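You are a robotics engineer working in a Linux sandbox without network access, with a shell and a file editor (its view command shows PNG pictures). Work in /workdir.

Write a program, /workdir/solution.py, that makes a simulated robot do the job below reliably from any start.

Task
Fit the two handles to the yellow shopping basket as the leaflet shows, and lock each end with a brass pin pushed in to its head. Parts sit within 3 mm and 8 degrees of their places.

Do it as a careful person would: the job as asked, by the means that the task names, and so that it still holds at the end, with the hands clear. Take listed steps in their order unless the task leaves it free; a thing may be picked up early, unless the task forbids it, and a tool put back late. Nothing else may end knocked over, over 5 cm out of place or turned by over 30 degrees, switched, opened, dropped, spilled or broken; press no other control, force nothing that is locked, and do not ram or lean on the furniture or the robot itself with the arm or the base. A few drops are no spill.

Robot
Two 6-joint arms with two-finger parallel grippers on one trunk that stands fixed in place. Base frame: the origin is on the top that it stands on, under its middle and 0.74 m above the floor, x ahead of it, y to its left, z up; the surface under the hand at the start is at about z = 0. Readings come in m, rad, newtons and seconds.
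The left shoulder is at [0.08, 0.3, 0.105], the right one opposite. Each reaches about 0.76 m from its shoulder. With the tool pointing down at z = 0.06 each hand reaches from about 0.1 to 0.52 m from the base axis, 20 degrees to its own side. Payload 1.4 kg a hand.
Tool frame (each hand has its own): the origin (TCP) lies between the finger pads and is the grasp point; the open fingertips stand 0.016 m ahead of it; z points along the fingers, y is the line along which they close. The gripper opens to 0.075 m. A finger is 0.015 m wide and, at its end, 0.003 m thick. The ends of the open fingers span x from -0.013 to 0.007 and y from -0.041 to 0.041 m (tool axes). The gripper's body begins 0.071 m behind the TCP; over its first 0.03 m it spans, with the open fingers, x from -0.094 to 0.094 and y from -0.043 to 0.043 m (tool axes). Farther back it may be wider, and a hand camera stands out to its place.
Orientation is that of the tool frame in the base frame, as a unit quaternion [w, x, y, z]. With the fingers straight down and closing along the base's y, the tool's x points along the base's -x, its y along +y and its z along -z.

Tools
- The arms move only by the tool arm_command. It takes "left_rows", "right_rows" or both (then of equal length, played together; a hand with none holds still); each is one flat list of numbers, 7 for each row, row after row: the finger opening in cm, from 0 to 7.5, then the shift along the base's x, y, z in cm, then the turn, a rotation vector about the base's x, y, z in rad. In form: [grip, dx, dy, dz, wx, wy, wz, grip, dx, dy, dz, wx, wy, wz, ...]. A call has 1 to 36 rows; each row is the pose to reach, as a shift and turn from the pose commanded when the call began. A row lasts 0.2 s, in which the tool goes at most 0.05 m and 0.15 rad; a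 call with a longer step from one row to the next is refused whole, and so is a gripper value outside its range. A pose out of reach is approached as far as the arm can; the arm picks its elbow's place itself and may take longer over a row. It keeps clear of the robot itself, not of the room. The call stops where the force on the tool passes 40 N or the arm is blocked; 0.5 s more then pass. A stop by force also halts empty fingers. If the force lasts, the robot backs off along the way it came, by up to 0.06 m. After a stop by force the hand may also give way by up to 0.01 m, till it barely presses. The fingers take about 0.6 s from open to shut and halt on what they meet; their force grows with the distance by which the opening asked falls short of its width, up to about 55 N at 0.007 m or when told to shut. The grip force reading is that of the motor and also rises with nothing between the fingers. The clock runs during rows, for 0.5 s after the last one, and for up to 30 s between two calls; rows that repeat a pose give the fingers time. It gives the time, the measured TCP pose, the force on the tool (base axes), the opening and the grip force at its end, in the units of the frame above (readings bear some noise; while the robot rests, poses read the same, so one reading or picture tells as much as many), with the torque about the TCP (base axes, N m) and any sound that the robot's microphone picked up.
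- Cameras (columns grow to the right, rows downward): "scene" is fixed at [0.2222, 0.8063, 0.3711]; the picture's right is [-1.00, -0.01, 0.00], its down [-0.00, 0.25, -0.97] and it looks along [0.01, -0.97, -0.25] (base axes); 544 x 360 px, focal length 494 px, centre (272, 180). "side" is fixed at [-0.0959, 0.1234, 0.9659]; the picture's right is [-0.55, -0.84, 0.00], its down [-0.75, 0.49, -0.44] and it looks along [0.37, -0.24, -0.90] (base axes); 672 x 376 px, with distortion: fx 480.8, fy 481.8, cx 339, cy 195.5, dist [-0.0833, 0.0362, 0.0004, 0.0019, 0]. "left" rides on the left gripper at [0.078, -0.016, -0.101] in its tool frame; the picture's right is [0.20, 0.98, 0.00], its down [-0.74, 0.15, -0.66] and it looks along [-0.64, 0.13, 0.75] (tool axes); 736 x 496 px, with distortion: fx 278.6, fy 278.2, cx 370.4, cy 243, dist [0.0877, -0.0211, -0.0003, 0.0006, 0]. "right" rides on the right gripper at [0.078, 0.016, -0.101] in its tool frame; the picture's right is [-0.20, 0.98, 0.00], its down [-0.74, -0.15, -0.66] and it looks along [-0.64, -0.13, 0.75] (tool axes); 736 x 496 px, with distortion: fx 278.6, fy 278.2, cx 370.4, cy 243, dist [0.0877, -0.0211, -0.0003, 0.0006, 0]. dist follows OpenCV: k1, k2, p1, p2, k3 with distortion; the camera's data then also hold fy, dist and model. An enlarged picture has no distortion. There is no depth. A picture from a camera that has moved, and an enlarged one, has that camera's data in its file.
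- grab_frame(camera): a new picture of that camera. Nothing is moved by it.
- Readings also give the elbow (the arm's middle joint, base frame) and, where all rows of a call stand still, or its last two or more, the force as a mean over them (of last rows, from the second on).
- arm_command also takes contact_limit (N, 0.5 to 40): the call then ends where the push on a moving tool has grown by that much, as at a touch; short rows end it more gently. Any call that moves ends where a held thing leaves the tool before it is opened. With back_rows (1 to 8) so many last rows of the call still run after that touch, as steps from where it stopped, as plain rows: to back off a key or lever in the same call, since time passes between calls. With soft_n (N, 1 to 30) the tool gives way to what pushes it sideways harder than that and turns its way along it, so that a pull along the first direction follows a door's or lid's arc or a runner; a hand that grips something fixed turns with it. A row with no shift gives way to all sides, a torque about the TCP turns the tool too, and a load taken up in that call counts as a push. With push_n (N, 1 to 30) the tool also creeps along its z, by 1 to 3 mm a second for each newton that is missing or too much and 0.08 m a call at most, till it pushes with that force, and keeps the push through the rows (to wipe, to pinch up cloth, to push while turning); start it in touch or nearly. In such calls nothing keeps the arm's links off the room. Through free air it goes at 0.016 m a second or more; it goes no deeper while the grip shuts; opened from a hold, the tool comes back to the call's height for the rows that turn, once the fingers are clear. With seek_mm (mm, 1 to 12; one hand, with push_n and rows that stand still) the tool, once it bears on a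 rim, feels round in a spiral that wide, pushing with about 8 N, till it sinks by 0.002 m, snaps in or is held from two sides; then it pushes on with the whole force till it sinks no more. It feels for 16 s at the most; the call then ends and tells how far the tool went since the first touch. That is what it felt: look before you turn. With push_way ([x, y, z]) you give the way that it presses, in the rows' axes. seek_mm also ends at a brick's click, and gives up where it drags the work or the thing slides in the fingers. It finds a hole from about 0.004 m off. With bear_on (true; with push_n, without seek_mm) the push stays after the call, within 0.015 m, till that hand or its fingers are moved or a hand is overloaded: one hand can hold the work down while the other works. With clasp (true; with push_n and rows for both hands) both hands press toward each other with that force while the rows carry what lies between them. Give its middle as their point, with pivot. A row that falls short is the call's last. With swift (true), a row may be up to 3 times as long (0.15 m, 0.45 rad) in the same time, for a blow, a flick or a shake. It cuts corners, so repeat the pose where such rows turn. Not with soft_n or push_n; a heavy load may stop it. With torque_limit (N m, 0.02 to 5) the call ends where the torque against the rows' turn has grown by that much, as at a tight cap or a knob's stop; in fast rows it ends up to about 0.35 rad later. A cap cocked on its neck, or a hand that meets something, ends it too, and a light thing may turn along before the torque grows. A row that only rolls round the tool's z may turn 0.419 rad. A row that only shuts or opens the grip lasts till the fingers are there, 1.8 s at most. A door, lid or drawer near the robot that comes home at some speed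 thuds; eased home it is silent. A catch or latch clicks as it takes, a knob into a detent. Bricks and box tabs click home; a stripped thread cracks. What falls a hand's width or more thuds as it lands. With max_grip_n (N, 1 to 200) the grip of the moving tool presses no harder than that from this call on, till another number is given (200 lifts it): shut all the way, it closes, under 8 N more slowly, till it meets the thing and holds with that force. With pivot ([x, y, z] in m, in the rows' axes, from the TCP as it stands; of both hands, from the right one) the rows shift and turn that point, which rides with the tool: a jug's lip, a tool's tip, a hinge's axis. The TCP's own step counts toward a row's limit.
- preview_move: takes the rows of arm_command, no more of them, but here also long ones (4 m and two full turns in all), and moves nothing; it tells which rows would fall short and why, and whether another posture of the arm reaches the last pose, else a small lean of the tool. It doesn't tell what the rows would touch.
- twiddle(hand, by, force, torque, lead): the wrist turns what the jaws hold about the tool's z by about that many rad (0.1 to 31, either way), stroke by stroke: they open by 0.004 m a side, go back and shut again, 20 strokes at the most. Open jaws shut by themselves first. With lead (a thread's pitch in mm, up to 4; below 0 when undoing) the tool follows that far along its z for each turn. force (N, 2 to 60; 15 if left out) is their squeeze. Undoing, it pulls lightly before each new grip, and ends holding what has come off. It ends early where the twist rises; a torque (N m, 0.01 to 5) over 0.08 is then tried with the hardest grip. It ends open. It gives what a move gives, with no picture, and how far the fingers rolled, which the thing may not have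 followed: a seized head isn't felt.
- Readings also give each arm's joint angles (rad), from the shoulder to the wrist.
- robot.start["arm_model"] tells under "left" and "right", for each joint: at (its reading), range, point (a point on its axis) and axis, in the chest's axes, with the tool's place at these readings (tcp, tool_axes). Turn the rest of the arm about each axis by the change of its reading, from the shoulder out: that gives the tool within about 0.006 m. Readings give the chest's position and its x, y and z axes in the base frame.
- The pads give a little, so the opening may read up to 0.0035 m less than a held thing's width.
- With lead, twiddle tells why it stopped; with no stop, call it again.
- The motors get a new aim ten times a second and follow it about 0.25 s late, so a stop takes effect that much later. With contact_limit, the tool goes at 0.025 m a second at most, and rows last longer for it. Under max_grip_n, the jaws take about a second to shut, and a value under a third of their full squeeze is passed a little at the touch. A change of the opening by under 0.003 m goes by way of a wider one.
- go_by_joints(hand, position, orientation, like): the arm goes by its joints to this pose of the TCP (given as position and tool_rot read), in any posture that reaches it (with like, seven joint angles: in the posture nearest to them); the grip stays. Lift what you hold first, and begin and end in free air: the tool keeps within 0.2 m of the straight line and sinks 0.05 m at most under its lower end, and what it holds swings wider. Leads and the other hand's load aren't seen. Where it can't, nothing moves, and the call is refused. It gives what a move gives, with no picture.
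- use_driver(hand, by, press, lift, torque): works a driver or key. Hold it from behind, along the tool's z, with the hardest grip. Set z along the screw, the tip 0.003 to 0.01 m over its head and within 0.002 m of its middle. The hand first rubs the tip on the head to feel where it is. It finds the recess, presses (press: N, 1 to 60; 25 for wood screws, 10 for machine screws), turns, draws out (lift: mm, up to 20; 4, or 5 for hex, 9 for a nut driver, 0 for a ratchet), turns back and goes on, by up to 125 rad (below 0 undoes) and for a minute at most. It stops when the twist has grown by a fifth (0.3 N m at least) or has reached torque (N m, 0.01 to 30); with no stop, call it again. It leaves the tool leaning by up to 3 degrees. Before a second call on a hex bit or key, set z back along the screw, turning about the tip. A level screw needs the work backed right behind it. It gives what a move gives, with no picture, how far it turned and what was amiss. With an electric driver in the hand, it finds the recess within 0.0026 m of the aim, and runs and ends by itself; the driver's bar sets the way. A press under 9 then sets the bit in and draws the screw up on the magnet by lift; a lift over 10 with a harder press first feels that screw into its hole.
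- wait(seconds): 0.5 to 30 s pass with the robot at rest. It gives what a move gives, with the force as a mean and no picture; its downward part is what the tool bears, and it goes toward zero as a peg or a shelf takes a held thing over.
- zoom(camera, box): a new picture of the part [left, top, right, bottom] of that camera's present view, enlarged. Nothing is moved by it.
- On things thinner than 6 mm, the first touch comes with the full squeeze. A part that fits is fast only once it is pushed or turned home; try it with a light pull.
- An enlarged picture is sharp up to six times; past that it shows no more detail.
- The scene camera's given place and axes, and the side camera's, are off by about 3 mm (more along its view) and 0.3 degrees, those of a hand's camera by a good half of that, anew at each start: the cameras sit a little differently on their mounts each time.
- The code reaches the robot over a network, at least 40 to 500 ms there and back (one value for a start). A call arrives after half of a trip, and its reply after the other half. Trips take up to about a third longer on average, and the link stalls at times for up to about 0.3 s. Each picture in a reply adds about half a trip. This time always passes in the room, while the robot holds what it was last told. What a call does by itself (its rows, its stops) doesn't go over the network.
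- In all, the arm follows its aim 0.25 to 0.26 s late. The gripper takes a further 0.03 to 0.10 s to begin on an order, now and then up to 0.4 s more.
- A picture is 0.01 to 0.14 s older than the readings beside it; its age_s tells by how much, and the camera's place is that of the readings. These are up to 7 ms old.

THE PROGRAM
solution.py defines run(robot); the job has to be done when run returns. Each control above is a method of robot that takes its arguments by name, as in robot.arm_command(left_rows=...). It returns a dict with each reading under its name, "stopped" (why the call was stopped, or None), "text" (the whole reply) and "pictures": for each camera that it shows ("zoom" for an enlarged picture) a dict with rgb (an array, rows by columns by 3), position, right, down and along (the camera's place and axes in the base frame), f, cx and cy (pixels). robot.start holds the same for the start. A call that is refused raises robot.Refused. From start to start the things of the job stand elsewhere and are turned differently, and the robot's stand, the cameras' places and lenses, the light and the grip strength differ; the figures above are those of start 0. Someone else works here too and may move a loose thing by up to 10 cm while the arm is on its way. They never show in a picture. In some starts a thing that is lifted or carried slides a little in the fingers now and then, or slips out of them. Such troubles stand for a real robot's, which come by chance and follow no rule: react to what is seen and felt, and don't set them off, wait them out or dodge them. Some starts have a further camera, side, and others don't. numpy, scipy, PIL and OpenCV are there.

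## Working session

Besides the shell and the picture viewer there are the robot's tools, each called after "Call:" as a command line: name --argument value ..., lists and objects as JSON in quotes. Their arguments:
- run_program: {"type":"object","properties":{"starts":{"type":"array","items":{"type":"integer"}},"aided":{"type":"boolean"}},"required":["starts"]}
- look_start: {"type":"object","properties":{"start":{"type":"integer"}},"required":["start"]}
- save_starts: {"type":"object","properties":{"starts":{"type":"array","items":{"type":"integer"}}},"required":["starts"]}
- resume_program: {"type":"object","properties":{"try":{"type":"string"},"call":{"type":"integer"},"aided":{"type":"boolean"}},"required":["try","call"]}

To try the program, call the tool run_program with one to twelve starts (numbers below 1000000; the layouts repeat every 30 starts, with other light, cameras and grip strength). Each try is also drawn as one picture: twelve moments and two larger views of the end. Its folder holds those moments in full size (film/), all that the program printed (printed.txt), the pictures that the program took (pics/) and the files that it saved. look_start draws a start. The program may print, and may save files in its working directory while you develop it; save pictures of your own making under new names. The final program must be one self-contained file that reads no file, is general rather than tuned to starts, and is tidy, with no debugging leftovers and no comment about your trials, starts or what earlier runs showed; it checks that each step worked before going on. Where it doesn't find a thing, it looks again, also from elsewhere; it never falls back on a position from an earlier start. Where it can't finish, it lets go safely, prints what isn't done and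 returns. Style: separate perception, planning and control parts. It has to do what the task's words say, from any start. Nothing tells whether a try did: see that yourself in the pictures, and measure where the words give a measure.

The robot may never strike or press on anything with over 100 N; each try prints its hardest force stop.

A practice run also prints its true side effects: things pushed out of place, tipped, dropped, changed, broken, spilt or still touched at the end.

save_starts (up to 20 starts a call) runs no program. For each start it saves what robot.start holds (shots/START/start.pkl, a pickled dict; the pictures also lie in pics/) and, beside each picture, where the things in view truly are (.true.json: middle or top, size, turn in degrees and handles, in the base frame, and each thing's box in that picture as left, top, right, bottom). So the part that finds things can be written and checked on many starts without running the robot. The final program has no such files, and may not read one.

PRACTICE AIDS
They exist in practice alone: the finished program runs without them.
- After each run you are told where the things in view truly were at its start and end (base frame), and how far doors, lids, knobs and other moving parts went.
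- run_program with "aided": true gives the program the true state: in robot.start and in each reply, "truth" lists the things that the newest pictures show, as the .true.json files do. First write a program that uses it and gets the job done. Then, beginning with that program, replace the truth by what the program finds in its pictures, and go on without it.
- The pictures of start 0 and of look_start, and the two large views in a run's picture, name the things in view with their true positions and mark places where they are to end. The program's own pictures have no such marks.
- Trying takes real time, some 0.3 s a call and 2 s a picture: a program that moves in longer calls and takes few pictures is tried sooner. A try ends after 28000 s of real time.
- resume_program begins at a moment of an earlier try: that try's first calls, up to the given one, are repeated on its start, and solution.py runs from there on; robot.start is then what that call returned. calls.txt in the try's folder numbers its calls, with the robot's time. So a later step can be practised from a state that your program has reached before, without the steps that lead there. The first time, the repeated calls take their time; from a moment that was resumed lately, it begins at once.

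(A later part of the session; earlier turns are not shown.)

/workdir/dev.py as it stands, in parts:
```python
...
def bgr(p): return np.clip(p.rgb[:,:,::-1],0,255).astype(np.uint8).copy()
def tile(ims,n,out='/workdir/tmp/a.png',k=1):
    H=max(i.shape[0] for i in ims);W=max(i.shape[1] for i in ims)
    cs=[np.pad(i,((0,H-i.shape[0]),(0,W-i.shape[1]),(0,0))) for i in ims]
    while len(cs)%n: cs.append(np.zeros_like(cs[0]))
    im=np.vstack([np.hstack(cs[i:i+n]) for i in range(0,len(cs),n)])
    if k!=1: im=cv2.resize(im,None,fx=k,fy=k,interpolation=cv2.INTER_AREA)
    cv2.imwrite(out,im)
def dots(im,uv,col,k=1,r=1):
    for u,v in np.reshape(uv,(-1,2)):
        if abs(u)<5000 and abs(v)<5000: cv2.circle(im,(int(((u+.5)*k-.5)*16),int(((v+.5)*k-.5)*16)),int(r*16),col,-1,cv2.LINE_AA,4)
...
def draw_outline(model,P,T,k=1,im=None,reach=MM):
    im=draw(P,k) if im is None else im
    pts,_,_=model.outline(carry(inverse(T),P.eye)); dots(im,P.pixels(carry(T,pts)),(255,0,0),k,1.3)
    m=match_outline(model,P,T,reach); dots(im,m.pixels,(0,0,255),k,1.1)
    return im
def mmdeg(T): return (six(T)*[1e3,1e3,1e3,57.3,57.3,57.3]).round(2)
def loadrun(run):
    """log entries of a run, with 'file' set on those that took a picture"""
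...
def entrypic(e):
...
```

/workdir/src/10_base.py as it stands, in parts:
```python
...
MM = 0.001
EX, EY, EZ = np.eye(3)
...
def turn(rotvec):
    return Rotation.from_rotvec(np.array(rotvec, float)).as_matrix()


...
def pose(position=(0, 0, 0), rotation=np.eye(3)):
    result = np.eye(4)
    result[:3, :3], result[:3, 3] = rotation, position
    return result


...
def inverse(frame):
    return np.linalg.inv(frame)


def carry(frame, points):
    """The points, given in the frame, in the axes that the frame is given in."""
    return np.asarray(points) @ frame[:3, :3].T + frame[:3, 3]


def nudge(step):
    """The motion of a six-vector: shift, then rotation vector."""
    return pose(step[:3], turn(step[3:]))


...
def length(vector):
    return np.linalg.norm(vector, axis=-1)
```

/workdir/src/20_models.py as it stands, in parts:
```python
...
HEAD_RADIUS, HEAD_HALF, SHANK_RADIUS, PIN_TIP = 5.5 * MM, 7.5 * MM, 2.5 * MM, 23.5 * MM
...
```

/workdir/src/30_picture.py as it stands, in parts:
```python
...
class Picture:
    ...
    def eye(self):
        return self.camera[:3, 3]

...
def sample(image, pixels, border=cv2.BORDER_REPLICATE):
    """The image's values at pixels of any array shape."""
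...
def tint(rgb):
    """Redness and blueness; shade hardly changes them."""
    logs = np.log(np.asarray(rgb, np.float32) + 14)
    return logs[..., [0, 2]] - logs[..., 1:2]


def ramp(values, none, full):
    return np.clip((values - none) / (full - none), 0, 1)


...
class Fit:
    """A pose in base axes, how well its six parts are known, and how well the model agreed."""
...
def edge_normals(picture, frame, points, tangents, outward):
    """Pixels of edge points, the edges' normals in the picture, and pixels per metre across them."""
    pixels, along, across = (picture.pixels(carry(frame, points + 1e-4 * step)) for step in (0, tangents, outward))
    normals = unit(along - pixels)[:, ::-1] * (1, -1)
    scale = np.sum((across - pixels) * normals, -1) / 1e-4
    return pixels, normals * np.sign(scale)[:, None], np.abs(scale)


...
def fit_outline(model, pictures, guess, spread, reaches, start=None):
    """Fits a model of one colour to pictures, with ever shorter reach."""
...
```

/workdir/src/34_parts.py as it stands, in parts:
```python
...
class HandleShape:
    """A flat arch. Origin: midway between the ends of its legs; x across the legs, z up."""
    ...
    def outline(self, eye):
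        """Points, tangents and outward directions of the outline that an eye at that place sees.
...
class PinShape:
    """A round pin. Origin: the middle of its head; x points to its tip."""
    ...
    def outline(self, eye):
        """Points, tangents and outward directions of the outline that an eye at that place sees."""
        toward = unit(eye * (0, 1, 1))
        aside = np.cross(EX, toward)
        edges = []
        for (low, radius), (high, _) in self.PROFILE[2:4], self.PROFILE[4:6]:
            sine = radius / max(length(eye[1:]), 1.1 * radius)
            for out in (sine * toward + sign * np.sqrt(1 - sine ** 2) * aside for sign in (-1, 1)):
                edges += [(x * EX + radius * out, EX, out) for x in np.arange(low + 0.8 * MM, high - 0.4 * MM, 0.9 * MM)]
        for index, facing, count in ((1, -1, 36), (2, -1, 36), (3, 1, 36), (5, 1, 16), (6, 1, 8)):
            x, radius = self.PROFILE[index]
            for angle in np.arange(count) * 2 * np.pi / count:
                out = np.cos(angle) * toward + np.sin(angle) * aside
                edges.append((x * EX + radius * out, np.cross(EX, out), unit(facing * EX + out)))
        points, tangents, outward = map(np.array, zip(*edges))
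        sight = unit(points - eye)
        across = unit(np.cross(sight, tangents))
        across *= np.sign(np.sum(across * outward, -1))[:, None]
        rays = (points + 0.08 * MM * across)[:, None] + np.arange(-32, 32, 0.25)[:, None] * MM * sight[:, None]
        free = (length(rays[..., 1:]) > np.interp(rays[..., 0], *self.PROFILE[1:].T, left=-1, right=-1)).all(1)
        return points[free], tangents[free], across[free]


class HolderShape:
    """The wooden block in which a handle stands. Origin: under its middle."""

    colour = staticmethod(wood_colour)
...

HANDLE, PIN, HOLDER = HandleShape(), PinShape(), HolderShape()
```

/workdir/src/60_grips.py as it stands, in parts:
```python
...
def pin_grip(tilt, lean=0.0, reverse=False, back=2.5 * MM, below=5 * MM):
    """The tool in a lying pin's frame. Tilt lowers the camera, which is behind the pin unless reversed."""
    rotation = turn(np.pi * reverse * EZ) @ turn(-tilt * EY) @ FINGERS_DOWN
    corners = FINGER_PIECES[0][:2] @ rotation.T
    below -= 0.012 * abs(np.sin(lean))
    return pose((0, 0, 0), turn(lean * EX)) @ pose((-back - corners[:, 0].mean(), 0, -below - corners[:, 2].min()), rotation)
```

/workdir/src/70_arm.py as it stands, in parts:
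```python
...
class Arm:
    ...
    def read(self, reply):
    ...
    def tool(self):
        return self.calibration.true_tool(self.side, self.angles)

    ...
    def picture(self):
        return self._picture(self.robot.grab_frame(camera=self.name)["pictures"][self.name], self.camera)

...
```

View /workdir/tmp/a.png

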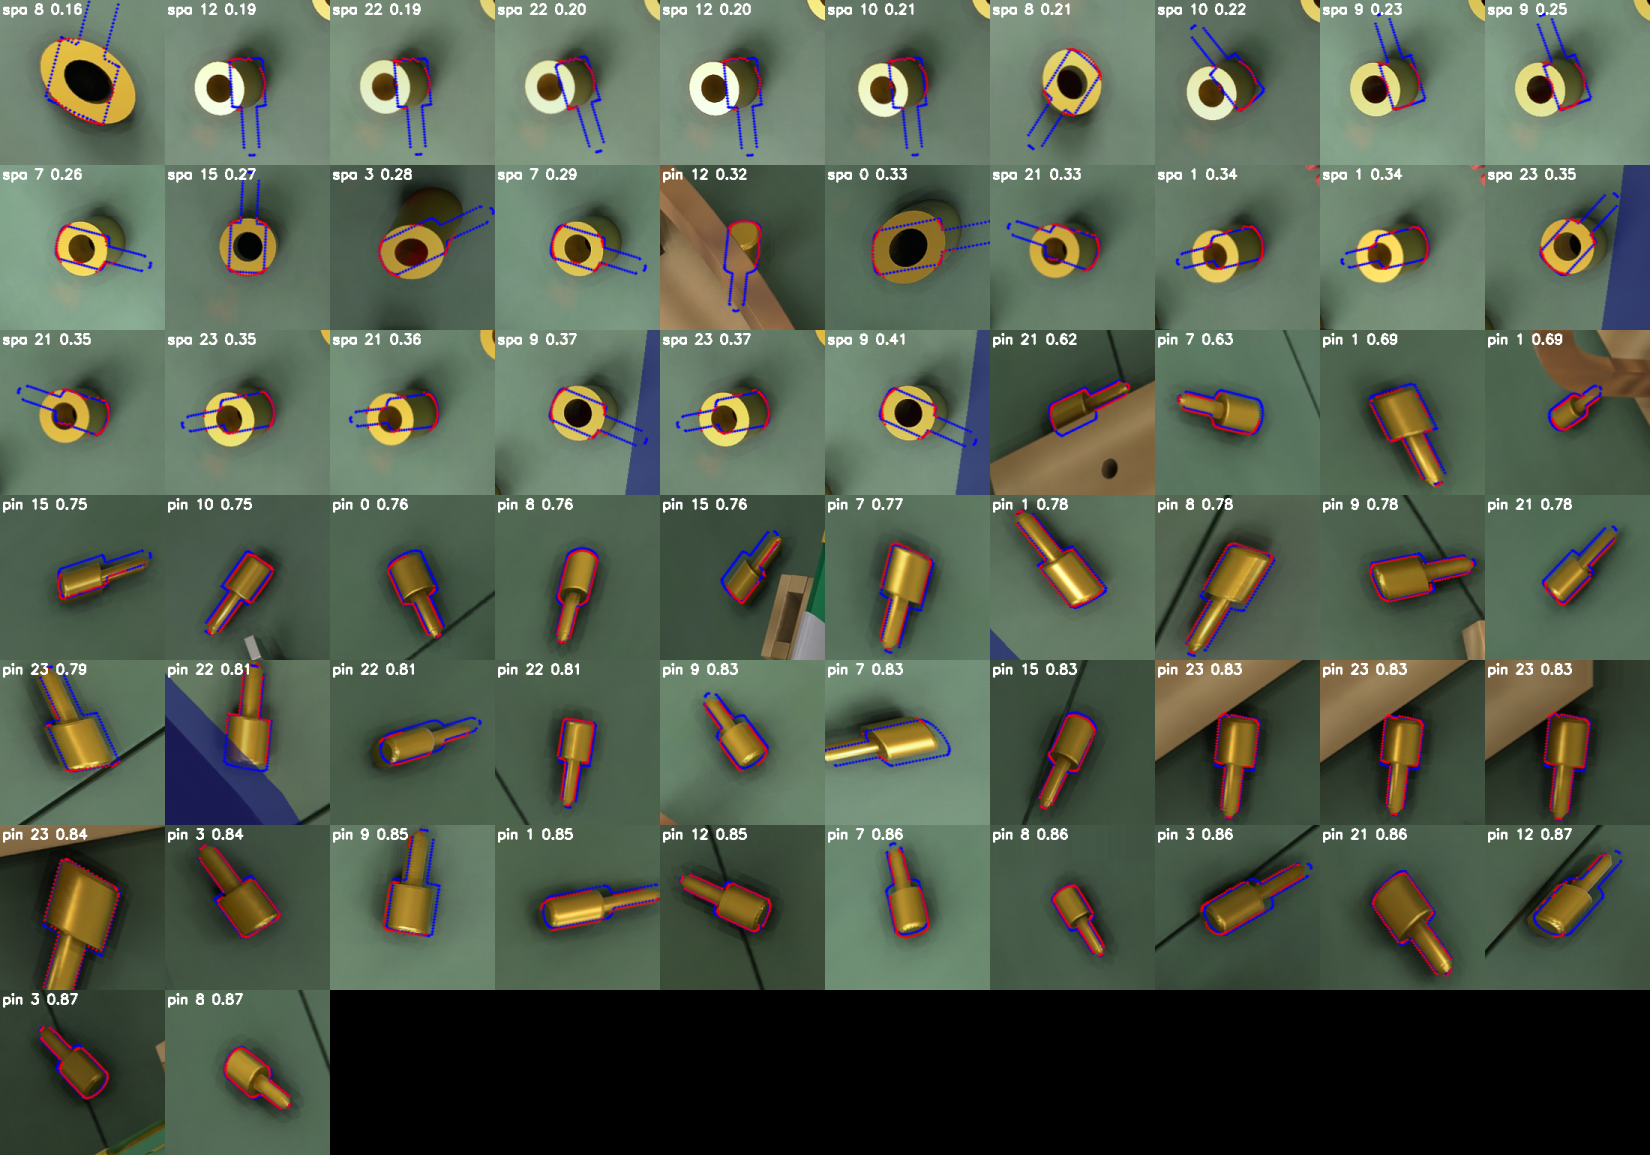

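```bash
cd /workdir && sed -n '/^LIMIT=500/,$p' runs/018_start4/solution.py | tail -n +8; cat > t.py <<'E'
from dev import *
L=loadrun('runs/018_start4'); ims=[]
for e in L:
    if 'file' in e:
        P=entrypic(e); im=bgr(P); cv2.putText(im,'%d %s'%(e['n'],e['kw']['camera']),(5,25),0,.8,(255,255,255),2); ims.append(im)
print(len(ims)); tile(ims[:12],3,k=.72)
E
python3 t.py
```

```text
    L.park('right')
    x=min(things(L.t,'brass pin'),key=lambda x:x['centre'][0]); L.skip.append(x); F=pinframe(x)
    a.grip(.022)
    L.look('left',(.16,.16,.33),(.26,.06,.05)); L.see('left')
    box=np.array(list(itertools.product((-.014,.030),(-.014,.014),(-.012,.012))))
    G=pin_grip(np.radians(32),below=6*MM)
    L.go('left',shifted(F@G,(0,0,.028)),.01); a.settle(shifted(F@G,(0,0,.028)),1.5*MM)
    robot.note='pregrasp'; P=a.picture(); Z=a.zoom(P,carry(F,box))
    f=fit_outline(PIN,[Z],F,np.array([.004,.004,.002,.01,.01,.1]),np.array([6,4,3,2,1,.6])*MM); print('pin %.2f'%f.likeness,f.edges,mmdeg(f.frame),mmdeg(F))
    F=f.frame
    a.line(F@G,step=.006); a.settle(F@G); print(a.force,mmdeg(inverse(F@G)@a.tool)); robot.note='down'; P=a.picture(); a.zoom(P,carry(F,box))
    a.grip(0); print('gap',a.gap,a.force); assert a.gap>.006
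    inhand=inverse(pin_grip(np.radians(32),below=5.5*MM))
    a.line(shifted(a.tool,(0,0,.03)),step=.008); robot.note='lifted'; P=a.picture(); Z=a.zoom(P,carry(a.tool@inhand,box))
    B=flat(L.cal.basket)
    def at(B,d): return B@upright(-.05,SOCKET_FACE+PIN_TIP+d,-np.pi/2,HOLE_Z)@pose((0,0,0),turn(np.radians(25)*EX))@inverse(inhand)
    S=L.space('left'); print([(d,S.room(S.joints(at(B,d*MM))).round(4)) for d in range(4,-18,-2)])
    L.go('left',at(B,.012),.01)
    L.look('right',L.cal.basket[:3,3]+(-.13,.0,.27),L.cal.basket[:3,3]+(-.05,.09,.09))
    def look(zoom=True):
        P=a.picture(); f=fit_basket(P,L.cal.basket); B=flat(f.frame)
        print('  in basket',mmdeg(inverse(B)@a.tool@inhand),'F',a.force,pins(),a.gap)
        if zoom:
            a.zoom(P,carry(a.tool@inhand,box*1.1)); Q=r.picture(); r.zoom(Q,carry(a.tool@inhand,box*1.3))
        return B
    robot.note='hover'; B=look()
    tip=carry(inhand,PIN_TIP*EX)
    for k in range(2):
        a.settle(at(B,.003),.4*MM,4,tip); B=look(k==1)
    for d in(-2,-5,-8,-11,-13):
        a.line(at(B,d*MM),step=.0015); robot.note=str(d); print(d); B=look(d in(-5,-11,-13))
    a.grip(.02); a.line(shifted(a.tool,B[:3,1]*.025),step=.004); robot.note='released'; B=look()
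    a.grip(0)
    def push(B,d): return B@upright(-.05,SOCKET_FACE+.015+d,-np.pi/2,HOLE_Z)@pose((0,0,0),turn(np.radians(20)*EX))@pose((0,0,-.002),turn(-np.radians(47)*EY)@FINGERS_DOWN)@pose((.005,0,-.016))
    a.line(push(B,.016)); a.settle(push(B,.016)); B=look(False)
    for d in(8,5,3,1,-1,-3,-6):
        a.line(push(B,d*MM),step=.0015); robot.note='push %d'%d; print('push',d,mmdeg(inverse(B)@a.tool@pose((-.005,0,.016)))[:3]); look(d in(3,-6))
    a.line(push(B,.03),step=.005); a.grip(.04); robot.note='end'; look()
52
```

View /workdir/tmp/a.png

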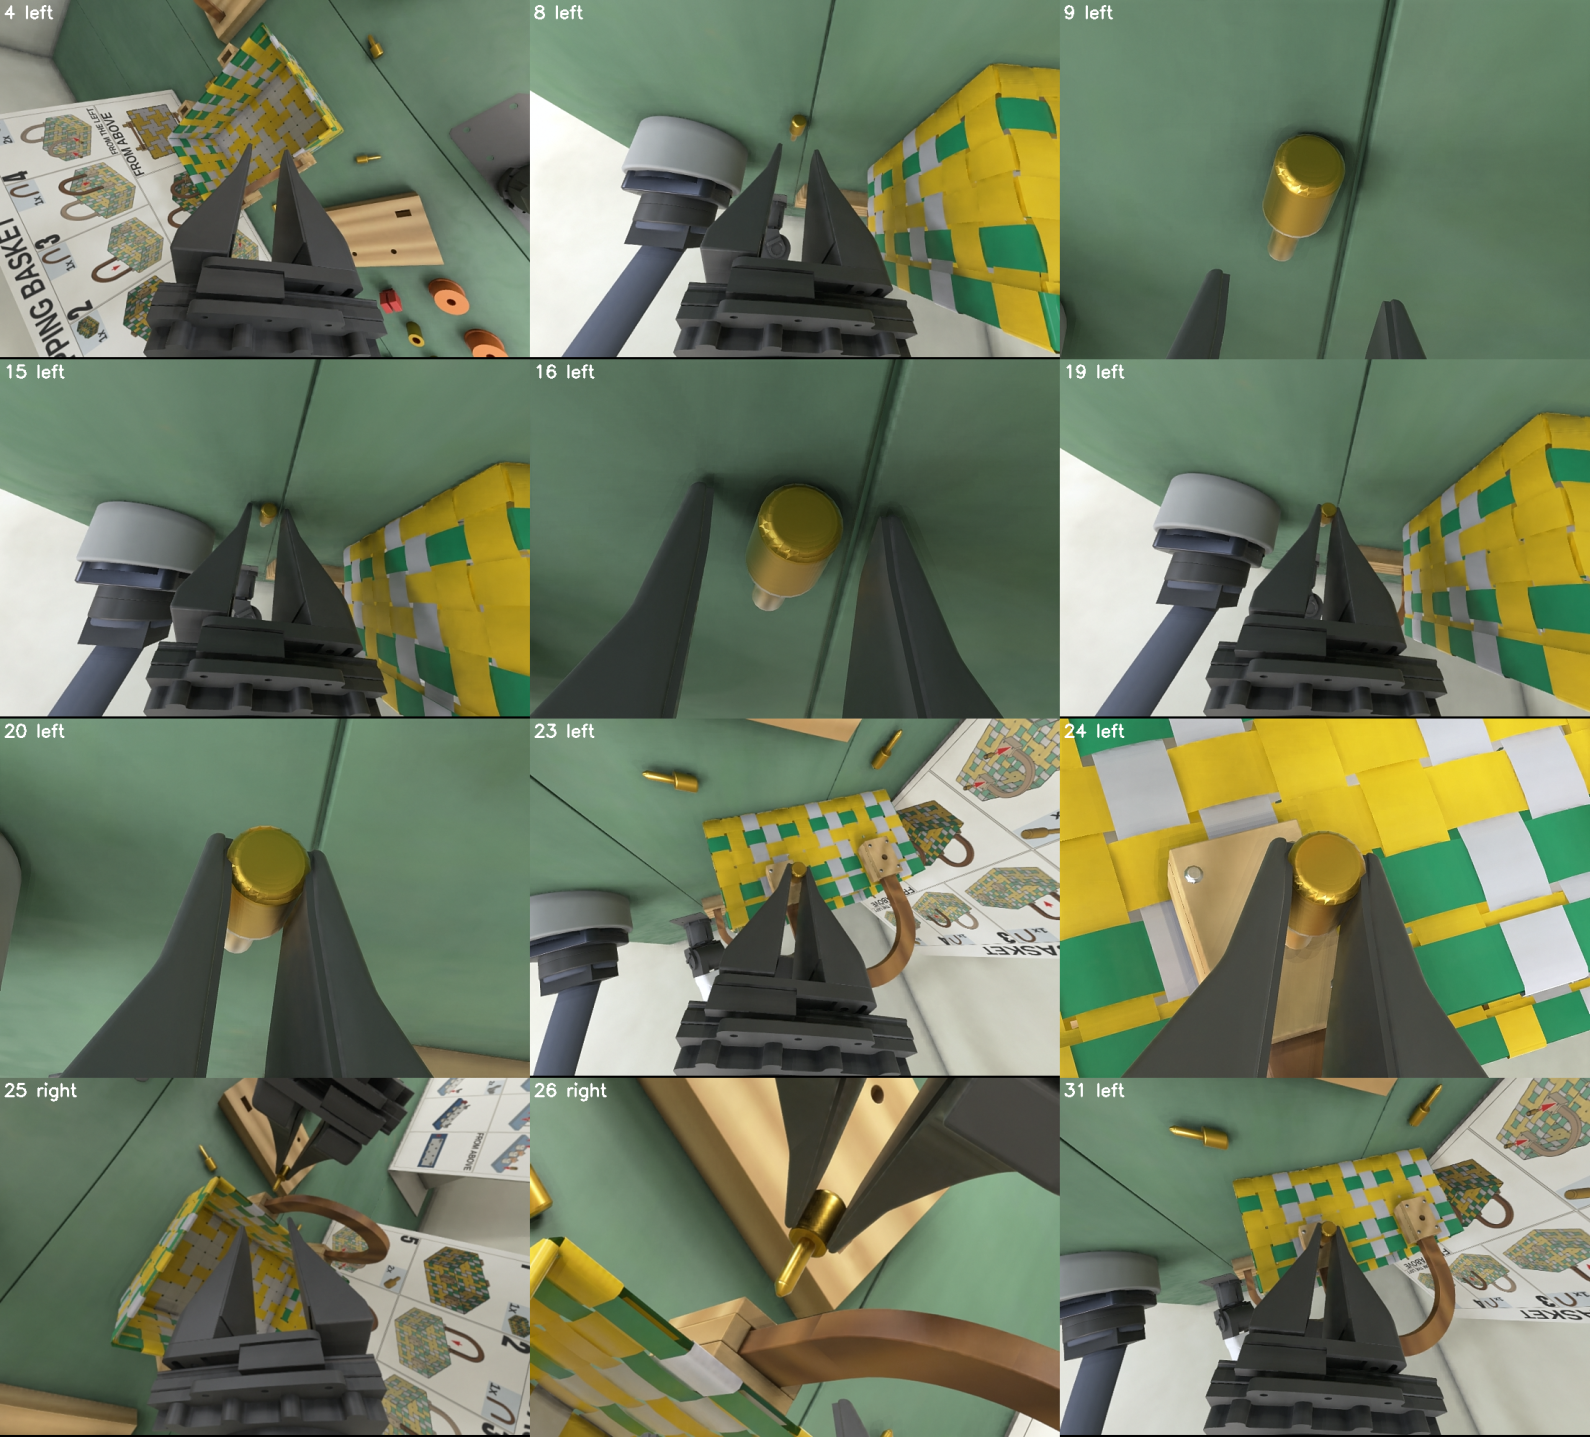

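```bash
cd /workdir && cat >> src/30_picture.py <<'E'


def strongest_edges(outline, picture, groups):
    """Of many poses, the one whose outline lies best on edges of any colour. The poses of a group share an outline."""
    scale = picture.focal[0] / length(groups[0][0][:3, 3] - picture.eye)
    logs = cv2.GaussianBlur(np.log(picture.rgb + 14), (0, 0), max(0.8, 0.16 * MM * scale))
    slopes = np.dstack([cv2.Scharr(logs, cv2.CV_32F, *axis) for axis in ((1, 0), (0, 1))]) * max(5.0, MM * scale) / 32
    best = Fit(groups[0][0])
    for frames in groups:
        middle = frames[len(frames) // 2]
        points, tangents, outward = outline(carry(inverse(middle), picture.eye))
        normals = edge_normals(picture, middle, points, tangents, outward)[1]
        pixels = picture.pixels(points @ frames[:, :3, :3].transpose(0, 2, 1) + frames[:, None, :3, 3])
        right, down = sample(slopes[..., :3], pixels), sample(slopes[..., 3:], pixels)
        across, along = (length(right * n[:, :1] + down * n[:, 1:]) for n in (normals, normals[:, ::-1] * (1, -1)))
        scores = np.tanh(np.maximum(across - 2 * along, 0) / 0.5).mean(1)
        if scores.max() > best.likeness:
            best = Fit(frames[scores.argmax()], likeness=float(scores.max()), edges=len(points))
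    return best
E
python3 - <<'E'
p='/workdir/src/34_parts.py'; s=open(p).read()
s=s.replace('''        return points[free], tangents[free], across[free]
''','''        return points[free], tangents[free], across[free]

    def head_outline(self, eye):
        parts = self.outline(eye)
        return [part[parts[0][:, 0] < HEAD_HALF + 0.1 * MM] for part in parts]
''')
s+='''

def fit_held_pin(picture, guess):
    """The pin between the fingers: it can only have slid or turned in the plane of its x and z."""
    fit = Fit(guess)
    for span, step in ((6 * MM, 0.4 * MM), (0.8 * MM, 0.15 * MM)):
        shifts = np.array([pose((x, 0, z)) for x in np.arange(-span, 1.01 * span, 4 * step) for z in np.arange(-span, 1.01 * span, step)])
        tilts = np.arange(-span, 1.01 * span, step) / 0.016
        fit = strongest_edges(PIN.outline, picture, [fit.frame @ shifts @ pose(rotation=turn(tilt * EY)) for tilt in tilts])
    return fit
'''
open(p,'w').write(s)
E
cat > t.py <<'E'
from dev import *
import time
ims=[]
inhand=inverse(pin_grip(np.radians(32),below=5.5*MM))
L=loadrun('runs/018_start4')
for e in L:
    if e['name']=='zoom' and e['kw']['camera']=='left' and e['read']['left_finger_gap']>.008 and e['read']['left_finger_gap']<.012:
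        P=entrypic(e); g=P.tool@inhand
        for g2 in (g,g@nudge([.002,0,.003,0,.1,0])):
            t0=time.time(); f=fit_held_pin(P,g2); print(e['n'],e['note'],'%.2f'%f.likeness,mmdeg(inverse(g)@f.frame),'tip',(carry(inverse(g)@f.frame,PIN_TIP*EX)*1000).round(1),'%.1fs'%(time.time()-t0))
        im=bgr(P); dots(im,P.pixels(carry(f.frame,PIN.outline(carry(inverse(f.frame),P.eye))[0])),(255,0,0),1,1.2); ims.append(cv2.getRectSubPix(im,(260,300),(368,240)))
tile(ims,6)
E
python3 t.py
```

```text
20 lifted 0.66 [ 2.35  0.   -6.19  0.   23.46 -0.  ] tip [ 23.9   0.  -15.5] 1.1s
20 lifted 0.45 [  3.17   0.    -2.59   0.   -18.62  -0.  ] tip [25.4  0.   4.9] 1.0s
24 hover 0.56 [-0.32  0.   -4.83 -0.   19.34  0.  ] tip [ 21.9   0.  -12.6] 1.0s
24 hover 0.40 [-0.82  0.   -1.11 -0.   -5.37  0.  ] tip [22.6  0.   1.1] 1.0s
36 hover 0.55 [-0.88  0.   -4.72 -0.   18.98 -0.  ] tip [ 21.3  -0.  -12.4] 1.1s
36 hover 0.48 [  1.47   0.    -1.98   0.   -12.89   0.  ] tip [24.4  0.   3.3] 1.0s
43 -5 0.61 [-1.35  0.   -4.64 -0.   20.41 -0.  ] tip [ 20.7  -0.  -12.8] 1.2s
43 -5 0.47 [-1.47  0.   -0.73 -0.   -7.34 -0.  ] tip [21.8 -0.   2.3] 1.3s
50 -11 0.64 [-1.35  0.   -4.64 -0.   20.41 -0.  ] tip [ 20.7  -0.  -12.8] 1.1s
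50 -11 0.46 [-1.47  0.   -1.25 -0.   -0.18  0.  ] tip [22.   0.  -1.2] 1.2s
55 -13 0.59 [ 1.85  0.   -5.83 -0.   20.77  0.  ] tip [ 23.8   0.  -14.2] 1.0s
55 -13 0.40 [ 2.18  0.   -3.38  0.    1.61 -0.  ] tip [25.7 -0.  -4. ] 1.0s
```

View /workdir/tmp/a.png

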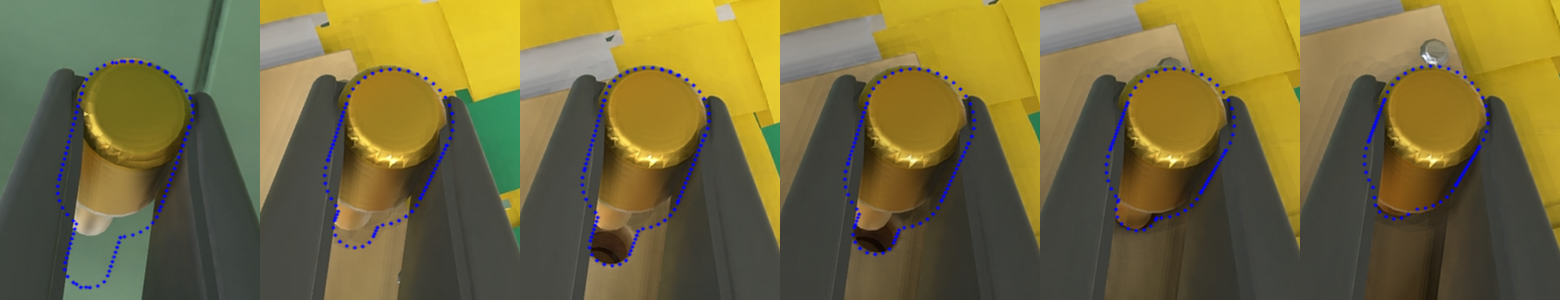

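```bash
cd /workdir && python3 - <<'E'
p='/workdir/src/30_picture.py'; s=open(p).read()
s=s[:s.index('\n\ndef strongest_edges')]; open(p,'w').write(s)
p='/workdir/src/34_parts.py'; s=open(p).read()
s=s[:s.index('\n\ndef fit_held_pin')]
s=s.replace('''
    def head_outline(self, eye):
        parts = self.outline(eye)
        return [part[parts[0][:, 0] < HEAD_HALF + 0.1 * MM] for part in parts]
''','''

class HeldPinShape(PinShape):
    """What shows of a pin between the fingers, against the bare table. Its y is the line on which they close."""

    @staticmethod
    def colour(rgb):
        return ramp(tint(rgb)[..., 0], -0.12, -0.03)

    def outline(self, eye):
        points, tangents, outward = super().outline(eye)
        finger = (HEAD_RADIUS - 0.7 * MM) * np.sign(eye[1])
        passing = points + (eye - points) * ((finger - points[:, 1]) / (eye[1] - points[:, 1]))[:, None]
        use = (np.abs(points[:, 1]) < 0.8 * HEAD_RADIUS) & ((passing[:, 0] < -HEAD_HALF) | (passing[:, 2] < -HEAD_RADIUS))
        return points[use], tangents[use], outward[use]
''').replace("HANDLE, PIN, HOLDER = HandleShape(), PinShape(), HolderShape()","HANDLE, PIN, HELD_PIN, HOLDER = HandleShape(), PinShape(), HeldPinShape(), HolderShape()")
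s+='''

def fit_held_pin(picture, guess):
    """The pin between the fingers; it may have slid or turned there."""
    picture = copy.copy(picture)
    picture.free = np.ones_like(picture.free)
    spread = np.array([2 * MM, 1.5 * MM, 3 * MM, 0.001, 0.2, 0.01])
    fits = [fit_outline(HELD_PIN, [picture], guess, spread, MM * np.array([4, 3, 2, 1.2, 0.8, 0.5]), guess @ nudge([0, 0, sink, 0, tilt, 0]))
            for sink in (0, -4 * MM) for tilt in (0, -0.25, 0.25)]
    return max(fits, key=lambda fit: fit.likeness)
'''
open(p,'w').write(s)
E
cat > t.py <<'E'
from dev import *
import time
ims=[]
for run,tilt in(('runs/018_start4',32),('runs/017_start4',40),('runs/015_start4',40),('runs/016_start4',40)):
  inhand=inverse(pin_grip(np.radians(tilt),below=5.5*MM))
  try: L=loadrun(run)
  except Exception as x: continue
  for e in [e for e in L if e['name']=='zoom' and e['kw']['camera']=='left' and .008<e['read']['left_finger_gap']<.012][:1]:
        P=entrypic(e); g=P.tool@inhand
        for g2 in (g,g@nudge([.002,0,.003,0,.1,0]),g@nudge([-.002,0.001,-.002,0,-.2,0])):
            t0=time.time(); f=fit_held_pin(P,g2); print(e['n'],e['note'],'%.2f'%f.likeness,f.edges,mmdeg(inverse(g)@f.frame),'tip',(carry(inverse(g)@f.frame,PIN_TIP*EX)*1000).round(1),'%.1fs'%(time.time()-t0))
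            P.free[:]=1; im=draw_outline(HELD_PIN,P,f.frame,2,reach=.0005); ims.append(cv2.getRectSubPix(im,(400,500),(736,480)))
tile(ims,6,k=.7)
E
python3 t.py
```

```text
20 lifted 1.00 21 [ 0.85 -0.64 -2.4  -0.   -1.24  0.03] tip [24.3 -0.6 -1.9] 1.1s
20 lifted 1.00 22 [ 1.39 -0.56 -2.65  0.   -1.45  0.03] tip [24.9 -0.5 -2.1] 1.0s
20 lifted 1.00 21 [-0.31 -0.77 -1.84 -0.   -0.85  0.04] tip [23.2 -0.8 -1.5] 1.1s
19 lifted 0.54 20 [-0.46  0.09 -7.36  0.    9.05  0.01] tip [ 22.8   0.1 -11.1] 0.9s
19 lifted 0.41 21 [ 1.49 -0.17 -2.84 -0.   19.24 -0.01] tip [ 23.7  -0.2 -10.6] 0.5s
19 lifted 0.57 12 [-1.72  0.75 -8.59 -0.    0.15  0.01] tip [21.8  0.8 -8.7] 0.9s
```

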